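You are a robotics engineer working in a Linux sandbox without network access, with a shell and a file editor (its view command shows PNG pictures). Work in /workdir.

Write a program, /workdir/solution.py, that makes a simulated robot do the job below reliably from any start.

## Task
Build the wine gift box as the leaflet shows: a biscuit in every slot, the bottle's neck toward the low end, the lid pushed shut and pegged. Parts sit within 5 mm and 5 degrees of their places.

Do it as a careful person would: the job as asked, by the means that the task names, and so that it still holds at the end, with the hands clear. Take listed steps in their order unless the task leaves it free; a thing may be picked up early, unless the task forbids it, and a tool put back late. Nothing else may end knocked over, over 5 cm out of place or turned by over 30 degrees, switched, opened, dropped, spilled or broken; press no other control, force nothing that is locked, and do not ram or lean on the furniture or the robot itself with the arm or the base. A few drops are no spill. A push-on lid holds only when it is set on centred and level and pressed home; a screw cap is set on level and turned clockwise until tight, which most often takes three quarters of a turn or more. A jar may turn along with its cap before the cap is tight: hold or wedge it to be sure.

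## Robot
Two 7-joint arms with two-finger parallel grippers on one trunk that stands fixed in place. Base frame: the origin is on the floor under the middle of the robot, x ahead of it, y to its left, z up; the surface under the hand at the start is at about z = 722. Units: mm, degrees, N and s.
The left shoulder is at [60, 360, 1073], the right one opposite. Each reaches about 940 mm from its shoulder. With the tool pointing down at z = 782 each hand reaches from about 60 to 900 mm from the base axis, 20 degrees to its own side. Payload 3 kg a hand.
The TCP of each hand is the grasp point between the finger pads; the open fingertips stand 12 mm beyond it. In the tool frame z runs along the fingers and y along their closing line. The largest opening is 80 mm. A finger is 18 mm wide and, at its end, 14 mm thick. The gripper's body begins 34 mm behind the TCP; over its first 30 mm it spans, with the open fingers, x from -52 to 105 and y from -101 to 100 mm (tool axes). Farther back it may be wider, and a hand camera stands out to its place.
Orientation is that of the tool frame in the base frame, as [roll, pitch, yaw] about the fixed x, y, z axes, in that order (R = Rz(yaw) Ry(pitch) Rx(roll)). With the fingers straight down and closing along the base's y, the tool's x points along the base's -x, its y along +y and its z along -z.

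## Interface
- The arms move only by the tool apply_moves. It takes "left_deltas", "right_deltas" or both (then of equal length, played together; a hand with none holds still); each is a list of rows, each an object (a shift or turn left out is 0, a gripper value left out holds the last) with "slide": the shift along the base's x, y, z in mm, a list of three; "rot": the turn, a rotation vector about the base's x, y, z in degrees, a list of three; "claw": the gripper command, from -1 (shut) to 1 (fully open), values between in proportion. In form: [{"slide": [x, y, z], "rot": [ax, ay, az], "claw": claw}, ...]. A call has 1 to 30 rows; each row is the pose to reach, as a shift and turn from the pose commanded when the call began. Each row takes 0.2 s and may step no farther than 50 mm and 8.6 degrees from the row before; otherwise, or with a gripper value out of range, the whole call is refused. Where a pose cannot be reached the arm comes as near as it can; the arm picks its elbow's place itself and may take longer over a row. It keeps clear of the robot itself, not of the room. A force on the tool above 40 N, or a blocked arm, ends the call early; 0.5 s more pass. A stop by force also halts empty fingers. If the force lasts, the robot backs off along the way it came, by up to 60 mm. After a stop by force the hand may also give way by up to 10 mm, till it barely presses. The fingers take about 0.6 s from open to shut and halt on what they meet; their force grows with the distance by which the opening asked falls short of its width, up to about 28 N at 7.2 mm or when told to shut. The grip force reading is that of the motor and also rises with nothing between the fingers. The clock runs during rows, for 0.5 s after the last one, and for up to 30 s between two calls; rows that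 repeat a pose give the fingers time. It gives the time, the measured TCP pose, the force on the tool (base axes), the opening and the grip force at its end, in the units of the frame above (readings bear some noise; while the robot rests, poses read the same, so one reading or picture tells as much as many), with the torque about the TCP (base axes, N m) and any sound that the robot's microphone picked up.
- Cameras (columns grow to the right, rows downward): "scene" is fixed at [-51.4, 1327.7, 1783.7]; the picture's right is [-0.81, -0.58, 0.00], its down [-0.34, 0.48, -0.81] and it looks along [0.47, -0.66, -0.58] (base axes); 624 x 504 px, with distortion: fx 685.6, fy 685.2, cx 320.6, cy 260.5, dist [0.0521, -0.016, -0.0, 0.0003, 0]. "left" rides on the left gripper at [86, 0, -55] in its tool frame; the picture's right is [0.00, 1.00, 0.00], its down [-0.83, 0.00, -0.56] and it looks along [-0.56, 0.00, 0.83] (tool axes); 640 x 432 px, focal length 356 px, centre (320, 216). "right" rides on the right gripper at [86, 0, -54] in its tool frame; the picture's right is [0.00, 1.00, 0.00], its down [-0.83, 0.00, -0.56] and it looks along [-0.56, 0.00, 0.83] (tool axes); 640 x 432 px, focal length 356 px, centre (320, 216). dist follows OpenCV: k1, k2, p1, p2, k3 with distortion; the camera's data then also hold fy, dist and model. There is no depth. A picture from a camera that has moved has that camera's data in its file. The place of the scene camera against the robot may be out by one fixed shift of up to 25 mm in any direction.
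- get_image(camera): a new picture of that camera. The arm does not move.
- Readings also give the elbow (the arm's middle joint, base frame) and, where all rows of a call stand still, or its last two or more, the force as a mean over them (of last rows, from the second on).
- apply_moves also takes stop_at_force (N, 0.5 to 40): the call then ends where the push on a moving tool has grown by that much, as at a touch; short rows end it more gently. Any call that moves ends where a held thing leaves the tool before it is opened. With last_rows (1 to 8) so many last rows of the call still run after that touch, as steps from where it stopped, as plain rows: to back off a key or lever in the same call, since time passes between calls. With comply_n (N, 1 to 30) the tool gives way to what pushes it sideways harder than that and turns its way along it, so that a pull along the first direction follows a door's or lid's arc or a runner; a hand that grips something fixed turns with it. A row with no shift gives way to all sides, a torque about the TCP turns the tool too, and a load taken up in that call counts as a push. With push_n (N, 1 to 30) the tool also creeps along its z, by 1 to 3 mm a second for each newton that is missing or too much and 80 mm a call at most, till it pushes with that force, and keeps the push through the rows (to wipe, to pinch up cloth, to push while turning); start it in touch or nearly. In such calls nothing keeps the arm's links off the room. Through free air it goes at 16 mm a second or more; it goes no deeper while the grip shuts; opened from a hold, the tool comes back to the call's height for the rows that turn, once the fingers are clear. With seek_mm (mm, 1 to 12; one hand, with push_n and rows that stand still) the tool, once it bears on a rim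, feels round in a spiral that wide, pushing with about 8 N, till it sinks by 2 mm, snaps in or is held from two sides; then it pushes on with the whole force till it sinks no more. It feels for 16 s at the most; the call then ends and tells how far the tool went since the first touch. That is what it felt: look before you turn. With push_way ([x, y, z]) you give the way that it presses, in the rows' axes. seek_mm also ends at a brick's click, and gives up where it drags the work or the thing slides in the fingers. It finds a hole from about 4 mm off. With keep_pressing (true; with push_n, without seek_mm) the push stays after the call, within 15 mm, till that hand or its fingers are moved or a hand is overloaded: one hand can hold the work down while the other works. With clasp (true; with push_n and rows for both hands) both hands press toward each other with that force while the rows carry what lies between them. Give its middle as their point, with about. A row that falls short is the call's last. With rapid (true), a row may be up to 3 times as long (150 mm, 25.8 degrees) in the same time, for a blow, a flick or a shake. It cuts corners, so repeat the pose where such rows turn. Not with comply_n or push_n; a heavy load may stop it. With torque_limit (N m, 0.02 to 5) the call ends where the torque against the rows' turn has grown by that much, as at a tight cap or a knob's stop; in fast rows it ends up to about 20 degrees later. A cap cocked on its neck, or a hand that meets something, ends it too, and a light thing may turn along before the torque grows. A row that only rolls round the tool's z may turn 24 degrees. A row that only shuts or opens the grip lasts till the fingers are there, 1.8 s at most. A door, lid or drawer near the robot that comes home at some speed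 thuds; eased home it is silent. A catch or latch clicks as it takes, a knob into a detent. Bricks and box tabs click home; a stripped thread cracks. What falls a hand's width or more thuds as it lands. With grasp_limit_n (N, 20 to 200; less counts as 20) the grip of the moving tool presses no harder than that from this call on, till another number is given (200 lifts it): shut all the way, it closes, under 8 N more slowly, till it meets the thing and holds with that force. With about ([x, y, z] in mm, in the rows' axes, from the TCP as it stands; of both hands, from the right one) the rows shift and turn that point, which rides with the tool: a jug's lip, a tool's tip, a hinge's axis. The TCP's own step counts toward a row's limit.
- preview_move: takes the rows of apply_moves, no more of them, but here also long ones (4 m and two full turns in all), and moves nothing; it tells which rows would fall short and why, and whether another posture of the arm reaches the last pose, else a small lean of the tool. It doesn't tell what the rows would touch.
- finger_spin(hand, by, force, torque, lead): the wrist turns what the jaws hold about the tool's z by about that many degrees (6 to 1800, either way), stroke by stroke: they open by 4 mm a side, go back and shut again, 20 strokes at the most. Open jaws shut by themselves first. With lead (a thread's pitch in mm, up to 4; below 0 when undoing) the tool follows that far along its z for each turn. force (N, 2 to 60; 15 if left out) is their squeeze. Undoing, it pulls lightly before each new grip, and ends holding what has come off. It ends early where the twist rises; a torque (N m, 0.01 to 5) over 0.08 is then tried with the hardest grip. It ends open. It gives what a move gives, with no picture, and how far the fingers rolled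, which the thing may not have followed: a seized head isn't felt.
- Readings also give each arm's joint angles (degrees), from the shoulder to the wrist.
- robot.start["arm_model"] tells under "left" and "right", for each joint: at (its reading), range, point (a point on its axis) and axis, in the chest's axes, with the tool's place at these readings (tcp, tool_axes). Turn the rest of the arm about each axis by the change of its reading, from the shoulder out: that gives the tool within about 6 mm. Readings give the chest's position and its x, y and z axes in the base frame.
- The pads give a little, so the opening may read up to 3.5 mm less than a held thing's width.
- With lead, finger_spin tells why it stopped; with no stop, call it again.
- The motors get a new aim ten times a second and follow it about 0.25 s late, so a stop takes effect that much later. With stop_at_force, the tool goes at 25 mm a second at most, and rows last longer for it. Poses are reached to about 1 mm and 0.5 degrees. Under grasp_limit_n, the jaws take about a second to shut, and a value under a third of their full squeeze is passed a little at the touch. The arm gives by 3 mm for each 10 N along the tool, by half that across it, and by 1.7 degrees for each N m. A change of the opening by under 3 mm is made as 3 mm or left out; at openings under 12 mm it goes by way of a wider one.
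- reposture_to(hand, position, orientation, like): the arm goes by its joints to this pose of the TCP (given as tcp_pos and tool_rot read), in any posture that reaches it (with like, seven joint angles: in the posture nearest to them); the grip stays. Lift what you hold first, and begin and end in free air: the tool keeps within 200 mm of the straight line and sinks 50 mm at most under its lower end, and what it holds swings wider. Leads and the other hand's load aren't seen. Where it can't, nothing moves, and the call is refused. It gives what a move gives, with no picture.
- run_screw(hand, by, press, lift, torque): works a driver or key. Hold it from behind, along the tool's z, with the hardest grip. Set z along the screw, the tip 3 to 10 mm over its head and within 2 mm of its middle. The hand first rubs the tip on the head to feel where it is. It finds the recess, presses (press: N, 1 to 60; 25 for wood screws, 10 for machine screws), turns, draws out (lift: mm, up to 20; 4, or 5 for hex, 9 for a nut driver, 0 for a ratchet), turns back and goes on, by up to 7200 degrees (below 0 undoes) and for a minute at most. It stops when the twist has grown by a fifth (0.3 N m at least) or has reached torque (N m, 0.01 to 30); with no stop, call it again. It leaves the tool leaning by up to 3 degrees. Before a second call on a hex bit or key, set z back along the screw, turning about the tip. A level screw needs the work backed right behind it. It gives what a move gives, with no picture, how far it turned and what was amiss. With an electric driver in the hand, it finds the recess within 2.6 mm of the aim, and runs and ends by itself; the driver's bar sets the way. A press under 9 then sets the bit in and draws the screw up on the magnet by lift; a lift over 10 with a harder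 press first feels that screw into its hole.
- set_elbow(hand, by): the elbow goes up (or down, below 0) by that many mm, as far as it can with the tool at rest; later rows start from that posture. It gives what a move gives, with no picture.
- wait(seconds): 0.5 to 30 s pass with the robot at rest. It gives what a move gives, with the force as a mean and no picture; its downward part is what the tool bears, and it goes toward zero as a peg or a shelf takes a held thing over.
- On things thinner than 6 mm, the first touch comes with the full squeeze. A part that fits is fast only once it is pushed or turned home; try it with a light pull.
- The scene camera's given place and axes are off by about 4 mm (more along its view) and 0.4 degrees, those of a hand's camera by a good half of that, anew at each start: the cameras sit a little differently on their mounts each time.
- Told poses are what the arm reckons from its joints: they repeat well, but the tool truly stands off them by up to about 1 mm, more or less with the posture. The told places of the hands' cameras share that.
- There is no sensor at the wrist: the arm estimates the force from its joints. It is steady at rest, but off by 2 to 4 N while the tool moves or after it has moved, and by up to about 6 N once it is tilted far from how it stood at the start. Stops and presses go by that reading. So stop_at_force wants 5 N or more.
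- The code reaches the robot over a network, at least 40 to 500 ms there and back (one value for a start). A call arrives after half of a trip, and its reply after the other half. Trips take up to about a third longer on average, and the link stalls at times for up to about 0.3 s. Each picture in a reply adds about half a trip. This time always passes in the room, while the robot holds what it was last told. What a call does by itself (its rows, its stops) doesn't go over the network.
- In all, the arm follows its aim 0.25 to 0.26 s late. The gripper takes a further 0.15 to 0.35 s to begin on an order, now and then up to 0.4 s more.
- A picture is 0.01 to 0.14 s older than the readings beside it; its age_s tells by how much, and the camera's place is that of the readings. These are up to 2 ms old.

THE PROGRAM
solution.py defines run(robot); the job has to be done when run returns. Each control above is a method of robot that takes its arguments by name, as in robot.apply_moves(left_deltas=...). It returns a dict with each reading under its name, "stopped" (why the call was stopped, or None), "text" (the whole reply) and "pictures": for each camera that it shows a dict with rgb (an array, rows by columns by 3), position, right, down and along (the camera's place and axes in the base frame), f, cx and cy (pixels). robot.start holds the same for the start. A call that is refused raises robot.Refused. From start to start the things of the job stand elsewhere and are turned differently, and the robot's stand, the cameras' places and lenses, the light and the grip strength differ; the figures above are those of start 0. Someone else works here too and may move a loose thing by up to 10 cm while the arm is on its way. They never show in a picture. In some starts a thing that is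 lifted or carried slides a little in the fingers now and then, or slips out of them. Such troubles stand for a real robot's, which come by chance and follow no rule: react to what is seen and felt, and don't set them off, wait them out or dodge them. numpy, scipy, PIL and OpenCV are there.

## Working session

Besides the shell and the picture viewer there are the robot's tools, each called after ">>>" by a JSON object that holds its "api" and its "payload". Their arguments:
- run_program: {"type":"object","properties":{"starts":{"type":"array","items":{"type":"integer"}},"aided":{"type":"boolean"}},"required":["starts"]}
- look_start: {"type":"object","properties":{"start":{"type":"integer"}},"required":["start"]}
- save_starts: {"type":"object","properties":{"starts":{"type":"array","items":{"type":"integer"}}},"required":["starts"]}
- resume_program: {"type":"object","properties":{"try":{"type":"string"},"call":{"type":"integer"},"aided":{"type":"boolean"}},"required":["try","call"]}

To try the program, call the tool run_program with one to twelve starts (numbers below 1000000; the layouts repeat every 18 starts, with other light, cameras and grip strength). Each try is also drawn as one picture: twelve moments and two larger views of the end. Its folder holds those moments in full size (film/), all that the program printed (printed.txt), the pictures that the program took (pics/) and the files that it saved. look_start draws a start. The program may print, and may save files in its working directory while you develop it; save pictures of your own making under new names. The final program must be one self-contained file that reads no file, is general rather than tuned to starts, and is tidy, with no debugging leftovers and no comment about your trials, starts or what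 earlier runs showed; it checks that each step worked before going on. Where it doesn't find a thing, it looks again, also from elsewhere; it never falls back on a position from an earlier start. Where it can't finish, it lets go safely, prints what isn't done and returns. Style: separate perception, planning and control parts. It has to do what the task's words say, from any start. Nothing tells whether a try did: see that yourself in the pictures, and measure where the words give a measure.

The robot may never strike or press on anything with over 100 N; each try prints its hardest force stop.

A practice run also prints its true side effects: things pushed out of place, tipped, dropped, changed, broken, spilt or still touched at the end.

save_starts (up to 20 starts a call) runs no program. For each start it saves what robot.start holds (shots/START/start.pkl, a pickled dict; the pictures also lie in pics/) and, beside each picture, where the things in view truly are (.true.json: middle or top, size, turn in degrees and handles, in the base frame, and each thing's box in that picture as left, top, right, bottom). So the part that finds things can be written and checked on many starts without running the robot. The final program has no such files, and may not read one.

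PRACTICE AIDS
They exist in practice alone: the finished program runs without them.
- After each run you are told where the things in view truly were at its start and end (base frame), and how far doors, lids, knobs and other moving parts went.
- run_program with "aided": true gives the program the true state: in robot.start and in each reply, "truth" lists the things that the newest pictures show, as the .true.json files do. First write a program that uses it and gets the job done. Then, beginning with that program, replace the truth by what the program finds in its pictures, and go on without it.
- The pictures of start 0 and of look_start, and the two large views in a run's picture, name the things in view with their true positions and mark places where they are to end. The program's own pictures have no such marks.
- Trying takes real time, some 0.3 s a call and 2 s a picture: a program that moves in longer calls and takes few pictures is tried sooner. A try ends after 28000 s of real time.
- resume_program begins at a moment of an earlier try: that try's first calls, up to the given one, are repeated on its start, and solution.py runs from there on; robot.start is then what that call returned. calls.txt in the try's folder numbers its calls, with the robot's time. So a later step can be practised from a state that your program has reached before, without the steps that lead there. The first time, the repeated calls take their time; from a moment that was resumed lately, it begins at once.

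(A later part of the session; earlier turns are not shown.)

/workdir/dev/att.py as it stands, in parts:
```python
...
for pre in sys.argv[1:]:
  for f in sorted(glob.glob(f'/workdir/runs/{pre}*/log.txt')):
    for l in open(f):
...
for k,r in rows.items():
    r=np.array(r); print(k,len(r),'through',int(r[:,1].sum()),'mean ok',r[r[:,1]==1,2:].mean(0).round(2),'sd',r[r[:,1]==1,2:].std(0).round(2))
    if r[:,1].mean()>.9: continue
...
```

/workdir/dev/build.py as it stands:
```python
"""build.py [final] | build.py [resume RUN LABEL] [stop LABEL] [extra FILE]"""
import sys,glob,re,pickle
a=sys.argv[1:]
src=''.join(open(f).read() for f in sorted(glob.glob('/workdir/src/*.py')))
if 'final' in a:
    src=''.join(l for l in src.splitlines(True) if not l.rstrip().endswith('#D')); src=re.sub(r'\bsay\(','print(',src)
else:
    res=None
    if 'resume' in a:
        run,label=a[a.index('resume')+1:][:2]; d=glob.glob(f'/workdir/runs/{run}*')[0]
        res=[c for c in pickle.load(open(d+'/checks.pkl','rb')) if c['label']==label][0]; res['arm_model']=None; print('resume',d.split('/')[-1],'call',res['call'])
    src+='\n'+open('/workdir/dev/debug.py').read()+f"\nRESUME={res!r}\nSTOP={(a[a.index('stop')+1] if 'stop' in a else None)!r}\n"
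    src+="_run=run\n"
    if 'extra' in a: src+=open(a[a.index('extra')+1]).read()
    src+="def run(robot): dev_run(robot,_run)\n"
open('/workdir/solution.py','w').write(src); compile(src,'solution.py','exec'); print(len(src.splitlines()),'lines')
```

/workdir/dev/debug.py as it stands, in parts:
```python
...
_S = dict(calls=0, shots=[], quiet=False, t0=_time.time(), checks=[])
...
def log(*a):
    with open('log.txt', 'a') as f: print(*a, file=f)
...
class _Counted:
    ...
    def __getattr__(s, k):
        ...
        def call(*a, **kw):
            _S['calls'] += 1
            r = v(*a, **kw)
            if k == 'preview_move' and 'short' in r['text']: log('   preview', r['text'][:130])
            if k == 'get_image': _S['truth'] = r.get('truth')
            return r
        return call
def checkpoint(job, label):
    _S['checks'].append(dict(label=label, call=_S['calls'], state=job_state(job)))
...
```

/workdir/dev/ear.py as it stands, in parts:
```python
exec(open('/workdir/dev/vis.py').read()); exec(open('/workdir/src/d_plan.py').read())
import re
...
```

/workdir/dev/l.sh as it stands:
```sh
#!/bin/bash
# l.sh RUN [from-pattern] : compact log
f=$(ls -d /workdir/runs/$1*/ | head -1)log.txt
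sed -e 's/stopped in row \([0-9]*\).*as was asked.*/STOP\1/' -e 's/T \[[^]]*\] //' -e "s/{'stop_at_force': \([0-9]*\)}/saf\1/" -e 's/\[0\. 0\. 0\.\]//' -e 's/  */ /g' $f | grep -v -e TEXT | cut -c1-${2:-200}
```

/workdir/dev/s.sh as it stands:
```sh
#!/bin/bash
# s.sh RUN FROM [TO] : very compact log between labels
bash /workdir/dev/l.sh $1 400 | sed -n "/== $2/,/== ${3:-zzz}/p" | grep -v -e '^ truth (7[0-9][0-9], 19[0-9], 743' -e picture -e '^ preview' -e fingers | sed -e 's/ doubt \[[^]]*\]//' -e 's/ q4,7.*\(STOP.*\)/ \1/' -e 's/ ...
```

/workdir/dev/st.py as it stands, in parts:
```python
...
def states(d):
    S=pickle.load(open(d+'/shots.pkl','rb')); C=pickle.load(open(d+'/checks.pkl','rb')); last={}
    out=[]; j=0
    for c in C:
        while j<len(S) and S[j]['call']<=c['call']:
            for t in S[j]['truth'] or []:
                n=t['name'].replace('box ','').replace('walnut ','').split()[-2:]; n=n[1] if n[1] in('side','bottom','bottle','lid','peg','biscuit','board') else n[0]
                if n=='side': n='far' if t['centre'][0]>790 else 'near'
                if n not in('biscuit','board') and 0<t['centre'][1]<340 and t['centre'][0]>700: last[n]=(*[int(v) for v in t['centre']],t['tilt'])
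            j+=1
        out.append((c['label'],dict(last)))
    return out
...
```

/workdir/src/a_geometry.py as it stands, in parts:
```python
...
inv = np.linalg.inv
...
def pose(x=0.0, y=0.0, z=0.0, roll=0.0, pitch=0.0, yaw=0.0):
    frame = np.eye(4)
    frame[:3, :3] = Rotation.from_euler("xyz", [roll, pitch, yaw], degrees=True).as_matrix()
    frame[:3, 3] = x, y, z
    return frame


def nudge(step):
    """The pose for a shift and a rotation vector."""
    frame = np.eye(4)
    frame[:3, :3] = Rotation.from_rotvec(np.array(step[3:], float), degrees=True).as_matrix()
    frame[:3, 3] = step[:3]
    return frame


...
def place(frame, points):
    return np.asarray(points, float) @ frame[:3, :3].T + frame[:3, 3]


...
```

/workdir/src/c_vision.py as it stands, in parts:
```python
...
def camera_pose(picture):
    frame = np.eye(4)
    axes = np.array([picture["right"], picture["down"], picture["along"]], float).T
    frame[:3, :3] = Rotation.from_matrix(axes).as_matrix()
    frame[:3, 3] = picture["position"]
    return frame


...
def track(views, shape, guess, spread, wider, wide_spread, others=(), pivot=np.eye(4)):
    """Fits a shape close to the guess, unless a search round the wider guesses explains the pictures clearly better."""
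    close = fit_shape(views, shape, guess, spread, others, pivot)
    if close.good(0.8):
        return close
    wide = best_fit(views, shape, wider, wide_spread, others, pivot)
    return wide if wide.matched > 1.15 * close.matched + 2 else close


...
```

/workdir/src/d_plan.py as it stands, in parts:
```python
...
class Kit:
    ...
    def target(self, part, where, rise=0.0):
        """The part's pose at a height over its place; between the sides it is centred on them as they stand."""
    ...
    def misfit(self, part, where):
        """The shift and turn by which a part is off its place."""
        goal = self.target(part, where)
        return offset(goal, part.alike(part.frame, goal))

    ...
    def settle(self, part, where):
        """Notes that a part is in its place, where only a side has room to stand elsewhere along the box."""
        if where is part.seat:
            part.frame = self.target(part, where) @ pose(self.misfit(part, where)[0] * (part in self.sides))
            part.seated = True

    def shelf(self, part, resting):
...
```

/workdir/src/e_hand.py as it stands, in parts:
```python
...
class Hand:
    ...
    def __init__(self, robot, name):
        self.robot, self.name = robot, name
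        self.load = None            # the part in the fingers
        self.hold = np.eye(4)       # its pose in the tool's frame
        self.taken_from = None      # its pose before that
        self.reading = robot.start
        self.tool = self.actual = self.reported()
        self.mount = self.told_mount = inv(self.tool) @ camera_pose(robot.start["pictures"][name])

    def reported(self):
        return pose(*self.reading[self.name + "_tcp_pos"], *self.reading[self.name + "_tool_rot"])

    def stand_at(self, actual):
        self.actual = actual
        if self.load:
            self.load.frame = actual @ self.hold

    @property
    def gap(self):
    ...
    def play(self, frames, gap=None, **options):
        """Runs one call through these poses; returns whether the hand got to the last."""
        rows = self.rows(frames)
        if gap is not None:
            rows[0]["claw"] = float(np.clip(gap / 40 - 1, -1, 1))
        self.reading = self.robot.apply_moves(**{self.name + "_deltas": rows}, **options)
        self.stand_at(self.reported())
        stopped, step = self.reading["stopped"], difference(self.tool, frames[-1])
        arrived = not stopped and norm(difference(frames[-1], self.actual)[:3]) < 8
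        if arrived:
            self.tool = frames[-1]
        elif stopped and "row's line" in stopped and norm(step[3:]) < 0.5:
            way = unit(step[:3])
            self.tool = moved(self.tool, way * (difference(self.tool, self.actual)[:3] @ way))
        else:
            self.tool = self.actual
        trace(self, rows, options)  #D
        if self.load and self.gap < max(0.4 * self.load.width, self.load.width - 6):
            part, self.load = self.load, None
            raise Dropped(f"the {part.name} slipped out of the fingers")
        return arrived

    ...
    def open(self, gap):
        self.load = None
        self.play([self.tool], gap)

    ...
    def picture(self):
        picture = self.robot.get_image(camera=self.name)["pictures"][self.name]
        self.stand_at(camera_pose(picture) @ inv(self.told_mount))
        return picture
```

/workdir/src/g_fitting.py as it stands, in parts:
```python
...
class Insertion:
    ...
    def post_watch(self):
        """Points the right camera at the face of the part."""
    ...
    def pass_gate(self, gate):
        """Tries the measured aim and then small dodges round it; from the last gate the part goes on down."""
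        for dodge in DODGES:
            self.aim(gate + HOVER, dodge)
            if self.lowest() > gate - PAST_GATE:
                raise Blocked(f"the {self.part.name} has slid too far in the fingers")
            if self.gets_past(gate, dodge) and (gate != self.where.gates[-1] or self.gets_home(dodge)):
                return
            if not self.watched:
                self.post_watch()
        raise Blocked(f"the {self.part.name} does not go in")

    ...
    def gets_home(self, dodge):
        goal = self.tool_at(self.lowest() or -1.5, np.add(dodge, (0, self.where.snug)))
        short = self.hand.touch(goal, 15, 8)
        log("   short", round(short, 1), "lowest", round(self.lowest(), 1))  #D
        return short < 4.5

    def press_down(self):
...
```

```bash
cd /workdir; python3 - <<'E'
def sub(f,a,b):
    s=open(f).read(); assert s.count(a)==1,(f,a,s.count(a)); open(f,'w').write(s.replace(a,b))
f='src/e_hand.py'
sub(f,'''        self.reading = robot.start
        self.tool = self.actual = self.reported()
        self.mount = self.told_mount = inv(self.tool) @ camera_pose(robot.start["pictures"][name])

    def reported(self):
        return pose(*self.reading[self.name + "_tcp_pos"], *self.reading[self.name + "_tool_rot"])

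    def stand_at(self, actual):
        self.actual = actual
        if self.load:
            self.load.frame = actual @ self.hold
''','''        self.reading = robot.start
        self.tool = self.actual
        self.mount = inv(self.tool) @ camera_pose(robot.start["pictures"][name])

    def note(self, reply):
        self.reading = {**self.reading, **reply}
        if self.load:
            self.load.frame = self.actual @ self.hold

    @property
    def actual(self):
        return pose(*self.reading[self.name + "_tcp_pos"], *self.reading[self.name + "_tool_rot"])
''')
sub(f,'''        self.reading = self.robot.apply_moves(**{self.name + "_deltas": rows}, **options)
        self.stand_at(self.reported())
''','''        self.note(self.robot.apply_moves(**{self.name + "_deltas": rows}, **options))
''')
sub(f,'''        picture = self.robot.get_image(camera=self.name)["pictures"][self.name]
        self.stand_at(camera_pose(picture) @ inv(self.told_mount))
        return picture
''','''        self.note(self.robot.get_image(camera=self.name))
        return self.reading["pictures"][self.name]
''')
sub('dev/debug.py',"            if k == 'get_image': _S['truth'] = r.get('truth')\n","            if k == 'get_image':\n                _S['truth'] = r.get('truth')\n                if len(_S['shots']) == 0: log('keys', list(r))\n")
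E
bash dev/s.sh 020_start2 biscuit_3 zzz 170 | grep -v -e "^ truth" -e register -e "fit bottom" -e aside | head -42; bash dev/s.sh 020_start2 biscuit_3 zzz 170 | grep -v -e "^ truth" -e register -e "fit bottom" -e aside | grep -n -A14 "too far" | cut -c1-150
```

```text
== biscuit_3 at call 218 t=307.7 real 327
grip biscuit 4 [675.56 239.88 764.41 0 0 -0.17]
#220 l n16 [-44.53 124.68 -21.27] [8.45 8.3 90.34] -0.55 -> [676.4 240.3 799. ] [179.9 0.6 179.6] F [1.1 -2.6 0.8] gap 18.1 0.2
 fit biscuit 4 [-0.01 -2.04 -0.04 0 0 -0.03] 14/14
#222 l n2 [-0.06 -2.04 -19.04] [0 0.35 -0.03] -> [676.8 237.9 779.9] [-179.9 0.2 179.6] F [-0.4 0.2 1.1] gap 18.1 0.1
#223 l n6 [-0.46 0 -16. ] [0 0 -0.] saf12 -> [675.8 238.3 763.5] [-179.9 0.2 179.6] F [1.9 -2.6 0.8] gap 18.1 0.1
#224 l n1 [0 0 0.] -1.0 -> [675.7 238. 763.5] [-179.8 0.2 179.6] F [2.3 -3.6 0.7] gap 3.0 33.9
#225 l n2 [0 0 0.] -> [675.7 238. 763.5] [-179.8 0.2 179.7] F [2.2 -3.9 0.7] gap 3.0 34.4
#226 l n6 [0 0 25.] -> [676.2 238.4 789.5] [-179.9 0.2 179.6] F [0.1 -1.2 -1.4] gap 3.0 34.2
#227 l n22 [153.88 39.79 -2.8 ] [0.16 -0.16 89.43] -> [829.7 277.9 785.8] [-179.9 0.4 -90.9] F [-0.6 -2.6 0.7] gap 3.0 34.2
#229 l n3 [0.7 0.72 0 ] [0 0 0.29] -> [830.8 278.4 785.6] [-179.9 0.4 -90.3] F [-0.1 -2.4 0 ] gap 3.0 34.1
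#230 l n1 [0 0 -3.71] [0 0 -0.] saf8 -> [830.4 278.2 782.4] [-179.9 0.4 -90.4] F [-0.1 -3.1 1.7] gap 3.0 33.9
 held [0.02 0 -0.01 0 0 0 ] [0.75 0 0.5 0 0.25 0 ] 3/4
 miss [0.17 -0.2 -0.05 0 0 0 ]
#232 l n3 [0.17 -0.2 -0.05] [0 0 -0.] -> [830.4 278.2 782.4] [-179.9 0.4 -90.4] F [0 -3. 1.3] gap 3.0 34.0
#233 l n7 [0 0 -10.] [0 0 0.] saf8 -> [831.3 278.2 777.6] [-179.9 0.4 -90.4] F [1.7 -2.3 1.4] gap 3.0 34.2 STOP7
 attempt biscuit_4 12.5 0 0.11 -1.04 -0.21 -0.1 -0.2 0.1 4.8 -0.1 -0.3 0 0 0
#237 r n16 [226.18 404.69 -87.88] [25.06 -27.59 23.64] 1.0 -> [705.4 104.1 911.5] [-179.7 37.1 -125.5] F [0.4 -0.6 2.8] gap 80.0 0.0
 held [0.6 0 -0.78 0 0.33 0 ] [0.76 0 0.46 0 1.73 0 ] 11/13
#240 l n3 [-0.13 0.99 4.57] [0.33 0 0.01] -> [829.9 279.8 781.9] [-179.9 0.4 -90.4] F [-0.6 -2.2 1.3] gap 3.0 33.8
 held [0.52 0 0.08 0 0.13 0 ] [0.72 0 0.51 0 1.7 0 ] 9/13
 miss [0.07 0.36 -0.13 0.13 0 -0.04]
#243 l n3 [0.07 0.36 -0.13] [0.13 0 -0.04] -> [830.8 279.9 781.7] [179.8 0.8 -90.4] F [-0.8 -1.8 1.2] gap 3.0 34.3
#244 l n7 [0 0 -10.] [0 0 -0.] saf8 -> [830.9 279.8 777.7] [179.8 0.8 -90.4] F [-0.2 -1. 3.8] gap 3.0 34.0 STOP5
 attempt biscuit_4 12.5 0 0.34 -0.63 0.66 0.2 -0.14 0.13 5.7 0.7 0.6 0.0 0.0 0
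#245 l n3 [-0.18 -0.2 4.33] [0 0 -0.] -> [830.8 279.8 781.7] [179.8 0.8 -90.4] F [-0.9 -1. 0.9] gap 3.0 34.2
 held [8.35 0 2.15 0 -6.81 0 ] [0.88 0 0.49 0 1.85 0 ] 13/18
 miss [0.22 8.51 1.47 -6.81 0.06 0.03]
#248 l n7 [0.22 8.51 1.47] [-6.81 0.06 0.03] -> [830.5 288.3 783.1] [180 -5.9 -90.5] F [2.1 -1.2 0.8] gap 3.0 33.4
 held [-0.07 0 -0.4 0 -0.01 0 ] [1.02 0 0.58 0 1.59 0 ] 14/18
 miss [-0.18 -0.46 -0.54 -0.01 0 -0.04]
#251 l n3 [-0.18 -0.46 -0.54] [-0.01 0 -0.04] -> [830.5 288.3 783.1] [180 -5.9 -90.5] F [2. -1.2 0.8] gap 3.0 33.9
#252 l n7 [0 -0.15 -10 ] [0 0 0.] saf8 -> [830.7 287.6 777.6] [180 -5.9 -90.5] F [0.5 0.2 2.2] gap 3.0 34.0 STOP7
 attempt biscuit_4 12.5 0 0.12 -0.44 -0.4 0.0 -0.25 0.04 4.6 -0.3 -0.5 -0.2 0.18 0
#253 l n3 [0.56 0.16 5.35] [0 0 0.] -> [830.7 287.7 782.7] [180 -5.9 -90.5] F [0.7 -0.7 0.6] gap 3.0 34.0
 held [3.43 0 -1.72 0 -8.04 0 ] [1.43 0 0.65 0 2.18 0 ] 16/22
 miss [0.02 2.97 -2.47 -8.04 0.07 0.02]
#256 l n7 [0.02 2.97 0 ] [-8.04 0.07 0.02] -> [831. 291.2 783. ] [179.9 -13.9 -90.6] F [0.9 -1.4 0.9] gap 3.0 34.3
#257 l n1 [0 0 -2.47] [-0.04 0 0 ] saf8 -> [831.1 291.2 779.9] [179.9 -13.8 -90.6] F [1.8 -0.2 1.2] gap 3.0 34.1
 held [0.13 0 -0.1 0 -0.15 0 ] [1.06 0 0.61 0 1.59 0 ] 14/22
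 miss [-0.09 0.04 -0.17 -0.15 0 0.02]
#260 l n3 [-0.09 0.04 -0.17] [-0.15 0 0.02] -> [831.1 291.3 780.3] [-179.8 -14.3 -90.7] F [1.2 -1.1 2.9] gap 3.0 34.1
```

```bash
cd /workdir; bash dev/s.sh 020_start8 survey clear 170 | grep -v -e register -e "fit bottom" -e aside | head -36;  bash dev/s.sh 020_start4 biscuit_5 biscuit_6 170 | tail -22
```

```text
== survey at call 46 t=78.6 real 104
grip near side [726.29 383.82 814.28 0 0 0.06]
#48 l n13 [246.29 -36.18 -150.72] [0.05 0 0.06] -0.01 -> [726.3 384. 849.4] [-180 0.1 179.9] F [-1. 0.1 -0.2] gap 40.0 0.0
 fit near side [0.16 0.73 -0.44 0 0 0.06] 29/40
 truth (725, 384, 779, 0, 0) (725, 439, 779, 0, 0)
#50 l n2 [0.16 0.73 -19.44] [0 0 0.06] -> [726.2 384.4 830.8] [-180 0.1 179.9] F [-1.6 0.2 1.7] gap 40.0 0.0
#51 l n6 [0 0 -16.] [0 0 0.] saf12 -> [726.2 384.6 814.2] [-180 0.1 179.9] F [-1.5 -0.1 2. ] gap 40.0 0.1
#52 l n1 [0 0 0.] -1.0 -> [726.2 384.5 814.1] [-180 0.1 179.9] F [-1.5 -0.3 3.9] gap 17.8 42.0
#53 l n2 [0 0 0.] -> [726.2 384.6 814.1] [-180 0.2 179.9] F [-1.2 0 2. ] gap 17.8 42.1
#54 l n6 [0 0 25.] -> [726.4 385. 838.8] [-180 0.1 179.9] F [-1.4 -0.1 -1.7] gap 17.8 41.9
#55 l n30 [-35.75 222.21 104.14] [0 -0.16 -0.05] -> [690.2 607. 942.7] [-180 0.1 -179.7] F [0.2 0.4 -1.9] gap 17.8 41.6
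#56 l n18 [-9.93 61.72 -102.45] [0 -0.04 -0.01] -> [680.6 668.6 840.8] [-180 0.1 -179.7] F [-1.1 -0.3 -0.8] gap 17.8 41.7
#57 l n13 [0 0 -41.] saf8 -> [681.1 668.4 801.9] [179.9 0.3 -179.7] F [-0.4 -0.4 5.2] gap 17.8 41.5
#58 l n1 [0 0 0.] -0.31 -> [681. 668.3 801.9] [180 0.3 -179.7] F [-0.2 -0.1 0.6] gap 27.8 0.1
#59 l n7 [0 0 50.] -> [680.7 668.2 849.9] [180 0.3 -179.7] F [-0.2 -0.5 -1.1] gap 27.8 0.0
 fit seated near side [-1.18 -0.07 -1.99 0.06 0.8 0.34] 44/48
 truth (680, 667, 767, 0, 0) (725, 439, 779, 0, 0)
== clear at call 60 t=117.3 real 129
#281 l n7 [0 0 -10.] [-0.01 0 0 ] saf8 -> [729.9 274.1 771.2] [180 -0.1 -89.8] F [-1.6 -0.7 1.4] gap 2.9 40.9
 fit bottom [0.36 0.65 0.02 0 0 -0.19] 25/29
 fit register [0.14 0.28 0.21 -0.05 0.07 -0.09] 99/118
 held [0.16 0 -0.14 0 0.2 0 ] [1.35 0 0.9 0 1.83 0 ] 8/8
 truth (730, 273, 757, 90, 2) (783, 325, 751, 0, 2) (836, 277, 751, 90, 5) (730, 105, 751, -90, 4) (784, 54, 751, 0, 3) (837, 104, 751, 90, 4)
 attempt biscuit_6 12.5 1 -0.92 0.42 -5.78 -0.0 -0.26 -0.15 -0.8 -5.3 -5.3 -0.2 0.18 0
#284 l n5 [0.89 0.04 -6.29] [0.2 0 -0.15] saf8 -> [730.9 274.4 765.8] [180 -0.1 -89.8] F [-1.1 -0.5 2.7] gap 2.9 41.4
 short 0.1 lowest 1.3
#285 l n1 [0 0 0.] -0.65 -> [730.6 274.6 765.3] [180 -0.1 -89.8] F [-0.8 0.2 0.7] gap 13.9 0.1
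#286 l n7 [0 0 50.] -> [730.2 274.3 815.3] [180 -0.1 -89.8] F [0.7 -0.6 -1.4] gap 13.9 0.0
 fit bottom [0.47 1.34 -0.07 0 0 -0.43] 59/75
 fit register [0.14 0.45 0.18 -0.08 -0.02 -0.26] 146/177
 fit seated biscuit 6 [-4.65 0.42 0.7 -0.08 0.57 0.29] 27/28
 truth (731, 274, 751, 90, 5) (784, 325, 751, 0, 2) (837, 276, 751, 90, 5) (730, 105, 751, -90, 4) (784, 54, 751, 0, 3) (837, 104, 751, 90, 4)
#289 r n15 [-126.99 -402.31 85.77] [-25.22 27.52 -24.04] -> [479.8 -300.2 1000.4] [179.9 0.4 -150.3] F [1.3 1.6 -0.9] gap 80.0 0.0
>> The biscuit 6 is not where it should be.
#290 l n6 [0 0 30.] -> [730.5 274.2 845.4] [180 -0.1 -89.8] F [0 -0.3 -1.3] gap 13.9 0.1
#292 l n17 [-42.45 0.63 106.3 ] [-2.86 3.26 -97.68] 1.0 -> [688.4 275.1 951.1] [-179.9 -3.9 172.2] F [0.4 -0.2 -0.1] gap 79.8 0.1
#295 l n11 [-0.61 -46.39 -4.55] [1.55 -4.92 49.99] 1.0 -> [687.1 228.6 946.7] [-179.8 1. -137.6] F [0.3 0.3 -0.5] gap 79.8 0.0
 fit find biscuit 6 [732.09 272.1 751.97 0.23 0.47 90.08] 32/32
 truth (731, 274, 751, 90, 5) (784, 325, 751, 0, 2) (837, 276, 751, 90, 5) (730, 105, 751, -90, 4) (784, 54, 751, 0, 3) (837, 104, 751, 90, 4)
== biscuit_6 at call 296 t=484.7 real 449
```

```bash
cd /workdir; python3 - <<'E'
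def sub(f,a,b):
    s=open(f).read(); assert s.count(a)==1,(f,a,s.count(a)); open(f,'w').write(s.replace(a,b))
sub('src/c_vision.py',"    return wide if wide.matched > 1.15 * close.matched + 2 else close","    return wide if wide.merit > 1.25 * close.merit + 2 and wide.support > close.support + 0.1 else close")
f='src/g_fitting.py'
sub(f,'''            if not self.watched:
                self.post_watch()
''','')
sub(f,'''        return short < 4.5
''','''        return short < 4.5 or not self.watched
''')
import pickle,glob,collections
for pre in ('019','020'):
  C=collections.Counter()
  for d in sorted(glob.glob(f'runs/{pre}*')):
    S=pickle.load(open(d+'/shots.pkl','rb')); hist={}
    for s in S:
        for t in s['truth'] or []:
            c=t['centre']
            if 'biscuit' in t['name'] and c[0]>715 and c[2]<753:
                k=(round((c[0]-778)/54),round((c[1]-190)/68)); h=hist.setdefault(k,[])
                if not h or h[-1]!=t['tilt']: h.append(t['tilt'])
    print(d[5:],list(hist.values()))
E
cat dev/l.sh >/dev/null; bash dev/s.sh 020_start8 far_side near_side 150 | grep -v -e register -e "fit bottom" -e aside | head -24
```

```text
019_start0 [[3, 4, 3], [3, 4, 3], [4, 5, 4], [2], [4], [3, 1, 2, 1, 2]]
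019_start17 [[2, 4], [3], [2, 1, 3, 4], [3, 4, 3, 4], [3, 4, 3, 4], [2, 3, 2, 1, 2, 3]]
019_start3 [[2, 3, 1, 2, 1, 2], [2, 3, 2], [2, 4, 3, 2, 3], [3], [2, 3, 2], [3]]
019_start4 [[5], [2, 3, 2, 4, 3], [2, 3, 2, 1, 3, 4, 3, 4, 3, 4, 3, 4, 3, 4, 3, 4, 2], [3, 2, 3, 4, 2, 3, 4, 3, 4, 3, 4, 3], [4, 3, 4, 5], [5, 3, 2, 3, 4, 3, 4, 5]]
019_start5 [[3, 4, 3, 4, 3], [3], [2, 3, 2, 1, 2, 3, 2], [2, 3], [0, 1, 2, 3, 2, 1], [3, 4]]
019_start6 [[5, 4, 5], [2, 3], [2, 3, 2, 3, 2], [3, 4, 5], [3], [5, 6, 5, 4, 3]]
019_start7 [[2, 3], [3], [5], [2, 3, 2, 3, 4, 3, 4, 3, 4], [2, 3], [1, 2, 3, 2, 3, 0, 4]]
019_start8 [[2], [2], [3], [3], [4]]
020_start17 [[5], [2, 3], [5], [2, 3], [3]]
020_start2 [[2, 4], [2, 3, 2], [5]]
020_start4 [[4, 5], [2, 3, 4, 3], [4, 3], [5, 1, 2, 4], [2, 3], [5, 3, 4, 3]]
020_start6 [[5, 3, 4, 5, 6, 4, 5, 4, 5], [2, 3, 4, 3], [1, 3, 4, 3, 4, 3, 4, 3, 2, 3, 2, 3, 2, 3, 4, 3, 2, 3, 2, 1, 2, 3, 2, 3], [5, 6, 5, 4, 5], [2, 3], [5, 2, 4, 3, 4, 2, 3, 1, 2, 5, 6, 5, 1, 2, 5, 4]]
020_start7 []
020_start8 [[4, 5, 6, 5], [3, 4], [3, 4, 3, 5, 4, 5, 4, 5, 4, 5, 4, 5, 4, 5, 4, 5, 4, 5, 4, 5, 4, 5, 4, 5, 4, 5, 4, 5, 4, 5, 4, 3], [5], [2, 3, 4, 3, 4], [5, 4, 3, 5, 4, 5, 4, 3, 5, 4, 5, 4, 5, 4, 3, 4, 5, 4, 5, 4, 5, 4, 3, 4]]
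== far_side at call 275 t=415.9 real 412
grip near side [680.95 668.33 800.28 0.06 0.8 0.39]
#277 l n18 [-156.71 477.84 -44.15] [-0.64 0.72 -90.34] -0.01 -> [680.6 667.9 834.9] [180 -0.8 -179.6] F [1. 0.8 1.5] gap 39.7 0.0
 fit near side [-0.04 -0.23 0 0 0 0 ] 35/39
 truth (680, 667, 767, 0, 0) (837, 189, 797, 91, 0)
#279 l n2 [-0.04 -0.23 -19. ] [0 0 0.] -> [680.5 667.9 815.9] [180 -0.8 -179.6] F [-0.1 0.2 1.3] gap 39.7 0.0
#280 l n6 [0 0 -16.] saf12 -> [680.5 667.8 799.6] [-179.9 -0.9 -179.6] F [-0.4 -0.3 0.6] gap 39.7 0.0
#281 l n1 [0 0 0.] -1.0 -> [680.5 667.8 799.7] [180 -0.9 -179.6] F [-0.3 -0.3 0.5] gap 17.8 42.1
#282 l n2 [0 0 0.] -> [680.6 667.8 799.7] [-180 -0.7 -179.6] F [-0.1 -0.4 1. ] gap 17.8 41.9
#283 l n6 [0 0 25.] -> [680.3 668.4 824.6] [-179.9 -0.9 -179.6] F [-0.8 -0.4 -2.2] gap 17.8 42.7
#284 l n30 [21.94 -226.92 116.57] [-0.35 -0.32 -42.46] -> [679.8 668.1 880.8] F [-0.4 -1.2 0.3] gap 0.0 32.3stopped in row 6 (left hand): the held thi
#285 l n6 [0 0 30.] -> [679.9 667.7 911.2] [-180 -0.8 -179.6] F [-0.3 0.3 0.4] gap 0.0 32.5
#287 l n9 [-40.54 -16.79 41.97] [-0.65 3.16 26.14] 1.0 -> [639.5 651.3 953.4] [179.9 -4. -153.6] F [0 -1.1 -0.3] gap 79.9 0.1
#290 l n11 [23.8 -40.85 -4.55] [4.04 -3.21 49.97] 1.0 -> [663.6 610.6 948.4] [180 0.9 -103.3] F [-0.1 1. 0.1] gap 79.9 0.0
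 fit find near side [679.45 669.55 720.4 -0.2 -0.11 0.08] 231/259
 truth (678, 667, 767, 0, 0) (837, 189, 797, 91, 0)
grip near side [679.29 668.57 800.4 -0.2 -0.11 0.08]
#293 l n15 [16.23 58.11 -112.82] [-0.76 0.62 -76.47] -0.01 -> [679.4 668.7 835.6] [-179.8 0 179.9] F [-0.3 0.4 -0.4] gap 40.0 0.1
 fit near side [-0.2 -0.55 0.59 0 0 0.1 ] 29/40
 truth (678, 667, 767, 0, 0) (837, 189, 797, 91, 0)
#295 l n2 [-0.2 -0.55 -18.41] [0 0 0.1] -> [679.3 667.1 818.1] [-179.8 0 179.9] F [0 -0.1 0.4] gap 40.0 0.0
#296 l n6 [0 0.12 -16. ] [0 0 0.04] saf12 -> [679. 668.3 801.3] [-179.8 0 179.9] F [0.6 -0.9 0.4] gap 40.0 0.0
#297 l n1 [0 0 0.] -1.0 -> [679. 668.3 801.5] [-179.8 0 -179.7] F [0.8 -1.2 0.5] gap 17.8 41.8
#298 l n2 [0 0 0.] -> [679. 668.4 801.6] [-179.8 0.1 -179.7] F [0.8 -0.7 0.5] gap 17.8 42.3
```

```bash
cd /workdir; python3 - <<'E'
def sub(f,a,b):
    s=open(f).read(); assert s.count(a)==1,(f,a,s.count(a)); open(f,'w').write(s.replace(a,b))
sub('src/d_plan.py','''        """Notes that a part is in its place, where only a side has room to stand elsewhere along the box."""
        if where is part.seat:
            part.frame = self.target(part, where) @ pose(self.misfit(part, where)[0] * (part in self.sides))
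            part.seated = True
''','''        """Notes that a part is in its place. Once seated, only a side has room to stand elsewhere along the box."""
        part.seated = where is part.seat
        free = (part in self.sides, 0, 0, 0, 0, 0) if part.seated else (1, 1, 0, 0, 0, 1)
        part.frame = self.target(part, where) @ nudge(self.misfit(part, where) * free)
''')
s=open('dev/att.py').read()
s=s.replace("'mean ok',r[r[:,1]==1,2:].mean(0).round(2),'sd',r[r[:,1]==1,2:].std(0).round(2))","'mean ok',r[r[:,1]==1][:,[2,3,7,-1]].mean(0).round(2),'sd',r[r[:,1]==1][:,[2,3,7]].std(0).round(2))").replace("rows={}","rows={}; np.set_printoptions(suppress=True)")
open('dev/att.py','w').write(s)
E
python3 dev/build.py
```

```text
1761 lines
```

>>> {"api": "run_program", "payload": {"starts": [2,4,6,7,8,17], "aided": true}}

```text
start 2: the program ran to its end; ended at 1039 s after 688 calls; force stops 0; side effects: none; picture: runs/021_start2/film.png
truly, at the start (base frame, mm): beech biscuit middle [675.0, 305.0, 749.0], turned 0.0 degrees; beech biscuit middle [675.0, 271.0, 749.0], turned 0.0 degrees; beech biscuit middle [675.0, 237.0, 749.0], turned 0.0 degrees; beech biscuit middle [675.0, 203.0, 749.0], turned 0.0 degrees; beech biscuit middle [675.0, 169.0, 749.0], turned 0.0 degrees; beech biscuit middle [675.0, 135.0, 749.0], turned 0.0 degrees; trimmed box side middle [725.0, 384.0, 779.0], turned 0.0 degrees; trimmed box side middle [725.0, 439.0, 779.0], turned 0.0 degrees; tall box end middle [650.0, 498.0, 779.0], turned 0.0 degrees; low box end middle [800.0, 498.0, 771.0], turned 0.0 degrees; walnut body yoke middle [650.0, 555.0, 754.0], turned 0.0 degrees; walnut neck yoke middle [800.0, 555.0, 761.0], turned 0.0 degrees; small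 wine bottle middle [725.0, -25.0, 769.0], turned 0.0 degrees; thin pine lid middle [725.0, -145.0, 759.0], turned 0.0 degrees; red lid peg middle [883.0, 151.0, 750.0], turned 0.0 degrees
truly, at the end (base frame, mm): trimmed box side middle [722.0, 191.0, 797.0], turned -91.0 degrees; trimmed box side middle [832.0, 189.0, 797.0], turned 89.0 degrees; tall box end middle [780.0, 326.0, 797.0], turned -1.0 degrees; low box end middle [775.0, 55.0, 789.0], turned -1.0 degrees; thin pine lid middle [777.0, 183.0, 838.0], turned -91.0 degrees; red lid peg middle [775.0, 56.0, 834.0], turned -151.0 degrees; gift box parts board middle [725.0, 190.0, 743.0], turned -90.0 degrees
The box is built.
real 1144 calls 688 pictures 229

start 4: the program ran to its end; ended at 1032 s after 536 calls; force stops 0; side effects: none; picture: runs/021_start4/film.png
truly, at the start (base frame, mm): beech biscuit middle [675.0, 305.0, 749.0], turned 0.0 degrees; beech biscuit middle [675.0, 271.0, 749.0], turned 0.0 degrees; beech biscuit middle [675.0, 237.0, 749.0], turned 0.0 degrees; beech biscuit middle [675.0, 203.0, 749.0], turned 0.0 degrees; beech biscuit middle [675.0, 169.0, 749.0], turned 0.0 degrees; beech biscuit middle [675.0, 135.0, 749.0], turned 0.0 degrees; trimmed box side middle [725.0, 384.0, 779.0], turned 0.0 degrees; trimmed box side middle [725.0, 439.0, 779.0], turned 0.0 degrees; tall box end middle [650.0, 498.0, 779.0], turned 0.0 degrees; low box end middle [800.0, 498.0, 771.0], turned 0.0 degrees; walnut body yoke middle [650.0, 555.0, 754.0], turned 0.0 degrees; walnut neck yoke middle [800.0, 555.0, 761.0], turned 0.0 degrees; small wine bottle middle [725.0, -25.0, 769.0], turned 0.0 degrees; thin pine lid middle [725.0, -145.0,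 759.0], turned 0.0 degrees; red lid peg middle [561.0, 213.0, 738.0], turned -6.0 degrees; gift box parts board middle [725.0, 190.0, 743.0], turned -90.0 degrees
truly, at the end (base frame, mm): trimmed box side middle [723.0, 189.0, 797.0], turned -90.0 degrees; trimmed box side middle [833.0, 189.0, 797.0], turned 90.0 degrees; tall box end middle [779.0, 325.0, 797.0], turned 0.0 degrees; low box end middle [778.0, 54.0, 789.0], turned 0.0 degrees; thin pine lid middle [779.0, 182.0, 838.0], turned -90.0 degrees; red lid peg middle [777.0, 54.0, 834.0], turned -6.0 degrees; gift box parts board middle [725.0, 190.0, 743.0], turned -90.0 degrees
The box is built.
real 962 calls 536 pictures 160

start 6: the program ran to its end; ended at 1133 s after 575 calls; force stops 0; side effects: none; picture: runs/021_start6/film.png
truly, at the start (base frame, mm): beech biscuit middle [675.0, 305.0, 749.0], turned 0.0 degrees; beech biscuit middle [675.0, 271.0, 749.0], turned 0.0 degrees; beech biscuit middle [675.0, 237.0, 749.0], turned 0.0 degrees; beech biscuit middle [675.0, 203.0, 749.0], turned 0.0 degrees; beech biscuit middle [675.0, 169.0, 749.0], turned 0.0 degrees; beech biscuit middle [675.0, 135.0, 749.0], turned 0.0 degrees; trimmed box side middle [725.0, 384.0, 779.0], turned 0.0 degrees; trimmed box side middle [725.0, 439.0, 779.0], turned 0.0 degrees; tall box end middle [650.0, 498.0, 779.0], turned 0.0 degrees; low box end middle [800.0, 498.0, 771.0], turned 0.0 degrees; walnut body yoke middle [650.0, 555.0, 754.0], turned 0.0 degrees; walnut neck yoke middle [800.0, 555.0, 761.0], turned 0.0 degrees; small wine bottle middle [725.0, -25.0, 769.0], turned 0.0 degrees; thin pine lid middle [725.0, -145.0, 759.0], turned 0.0 degrees; red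 lid peg middle [619.0, 156.0, 750.0], turned -57.0 degrees; gift box parts board middle [725.0, 190.0, 743.0], turned -90.0 degrees
truly, at the end (base frame, mm): trimmed box side middle [724.0, 190.0, 797.0], turned -91.0 degrees; trimmed box side middle [834.0, 188.0, 797.0], turned 89.0 degrees; tall box end middle [781.0, 325.0, 797.0], turned -1.0 degrees; low box end middle [777.0, 54.0, 789.0], turned -1.0 degrees; thin pine lid middle [779.0, 181.0, 838.0], turned -91.0 degrees; red lid peg middle [778.0, 54.0, 834.0], turned -58.0 degrees; gift box parts board middle [725.0, 190.0, 743.0], turned -90.0 degrees
The box is built.
real 1097 calls 575 pictures 182

start 7: the program ran to its end; ended at 1113 s after 641 calls; force stops 0; side effects: none; picture: runs/021_start7/film.png
truly, at the start (base frame, mm): beech biscuit middle [675.0, 305.0, 749.0], turned 0.0 degrees; beech biscuit middle [675.0, 271.0, 749.0], turned 0.0 degrees; beech biscuit middle [675.0, 237.0, 749.0], turned 0.0 degrees; beech biscuit middle [675.0, 203.0, 749.0], turned 0.0 degrees; beech biscuit middle [675.0, 169.0, 749.0], turned 0.0 degrees; beech biscuit middle [675.0, 135.0, 749.0], turned 0.0 degrees; trimmed box side middle [725.0, 384.0, 779.0], turned 0.0 degrees; trimmed box side middle [725.0, 439.0, 779.0], turned 0.0 degrees; tall box end middle [650.0, 498.0, 779.0], turned 0.0 degrees; low box end middle [800.0, 498.0, 771.0], turned 0.0 degrees; walnut body yoke middle [650.0, 555.0, 754.0], turned 0.0 degrees; walnut neck yoke middle [800.0, 555.0, 761.0], turned 0.0 degrees; small wine bottle middle [725.0, -25.0, 769.0], turned 0.0 degrees; thin pine lid middle [725.0, -145.0, 759.0], turned 0.0 degrees; red lid peg middle [560.0, 193.0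, 738.0], turned -136.0 degrees; gift box parts board middle [725.0, 190.0, 743.0], turned -90.0 degrees
truly, at the end (base frame, mm): trimmed box side middle [725.0, 187.0, 797.0], turned -90.0 degrees; trimmed box side middle [836.0, 188.0, 797.0], turned 90.0 degrees; tall box end middle [781.0, 324.0, 797.0], turned 0.0 degrees; low box end middle [781.0, 53.0, 789.0], turned 0.0 degrees; thin pine lid middle [780.0, 178.0, 838.0], turned -90.0 degrees; red lid peg middle [560.0, 193.0, 738.0], turned -136.0 degrees; gift box parts board middle [725.0, 190.0, 743.0], turned -90.0 degrees
Stopped: the lid does not shut. Not done: shut_lid, peg.
real 1129 calls 641 pictures 204

start 8: the program ran to its end; ended at 930 s after 529 calls; force stops 0; side effects: none; picture: runs/021_start8/film.png
truly, at the start (base frame, mm): beech biscuit middle [675.0, 305.0, 749.0], turned 0.0 degrees; beech biscuit middle [675.0, 271.0, 749.0], turned 0.0 degrees; beech biscuit middle [675.0, 237.0, 749.0], turned 0.0 degrees; beech biscuit middle [675.0, 203.0, 749.0], turned 0.0 degrees; beech biscuit middle [675.0, 169.0, 749.0], turned 0.0 degrees; beech biscuit middle [675.0, 135.0, 749.0], turned 0.0 degrees; trimmed box side middle [725.0, 384.0, 779.0], turned 0.0 degrees; trimmed box side middle [725.0, 439.0, 779.0], turned 0.0 degrees; tall box end middle [650.0, 498.0, 779.0], turned 0.0 degrees; low box end middle [800.0, 498.0, 771.0], turned 0.0 degrees; walnut body yoke middle [650.0, 555.0, 754.0], turned 0.0 degrees; walnut neck yoke middle [800.0, 555.0, 761.0], turned 0.0 degrees; small wine bottle middle [725.0, -25.0, 769.0], turned 0.0 degrees; thin pine lid middle [725.0, -145.0, 759.0], turned 0.0 degrees; red lid peg middle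 [567.0, 125.0, 750.0], turned -17.0 degrees; gift box parts board middle [725.0, 190.0, 743.0], turned -90.0 degrees
truly, at the end (base frame, mm): trimmed box side middle [724.0, 189.0, 797.0], turned -90.0 degrees; trimmed box side middle [834.0, 190.0, 797.0], turned 90.0 degrees; tall box end middle [778.0, 325.0, 797.0], turned 0.0 degrees; low box end middle [779.0, 54.0, 789.0], turned 0.0 degrees; thin pine lid middle [779.0, 181.0, 838.0], turned -90.0 degrees; red lid peg middle [780.0, 53.0, 834.0], turned -16.0 degrees; gift box parts board middle [725.0, 190.0, 743.0], turned -90.0 degrees
The box is built.
real 910 calls 529 pictures 158

start 17: the program ran to its end; ended at 669 s after 400 calls; force stops 0; side effects: none; picture: runs/021_start17/film.png
truly, at the start (base frame, mm): beech biscuit middle [675.0, 305.0, 749.0], turned 0.0 degrees; beech biscuit middle [675.0, 271.0, 749.0], turned 0.0 degrees; beech biscuit middle [675.0, 237.0, 749.0], turned 0.0 degrees; beech biscuit middle [675.0, 203.0, 749.0], turned 0.0 degrees; beech biscuit middle [675.0, 169.0, 749.0], turned 0.0 degrees; beech biscuit middle [675.0, 135.0, 749.0], turned 0.0 degrees; trimmed box side middle [725.0, 384.0, 779.0], turned 0.0 degrees; trimmed box side middle [725.0, 439.0, 779.0], turned 0.0 degrees; tall box end middle [650.0, 498.0, 779.0], turned 0.0 degrees; low box end middle [800.0, 498.0, 771.0], turned 0.0 degrees; walnut body yoke middle [650.0, 555.0, 754.0], turned 0.0 degrees; walnut neck yoke middle [800.0, 555.0, 761.0], turned 0.0 degrees; small wine bottle middle [725.0, -25.0, 769.0], turned 0.0 degrees; thin pine lid middle [725.0, -145.0, 759.0], turned 0.0 degrees; red lid peg middle [681.0, 347.0, 750.0], turned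 170.0 degrees; gift box parts board middle [725.0, 190.0, 743.0], turned -90.0 degrees
truly, at the end (base frame, mm): trimmed box side middle [722.0, 191.0, 797.0], turned -90.0 degrees; trimmed box side middle [832.0, 190.0, 797.0], turned 90.0 degrees; tall box end middle [778.0, 326.0, 797.0], turned 0.0 degrees; low box end middle [776.0, 55.0, 789.0], turned 0.0 degrees; walnut body yoke middle [777.0, 262.0, 772.0], turned 0.0 degrees; walnut neck yoke middle [776.0, 118.0, 779.0], turned -1.0 degrees; small wine bottle middle [725.0, -25.0, 769.0], turned 0.0 degrees; thin pine lid middle [725.0, -145.0, 759.0], turned 0.0 degrees; red lid peg middle [681.0, 347.0, 750.0], turned 170.0 degrees; gift box parts board middle [725.0, 190.0, 743.0], turned -90.0 degrees
Stopped: there is no way to take the bottle. Not done: bottle, start_lid, shut_lid, peg.
real 654 calls 400 pictures 123
```

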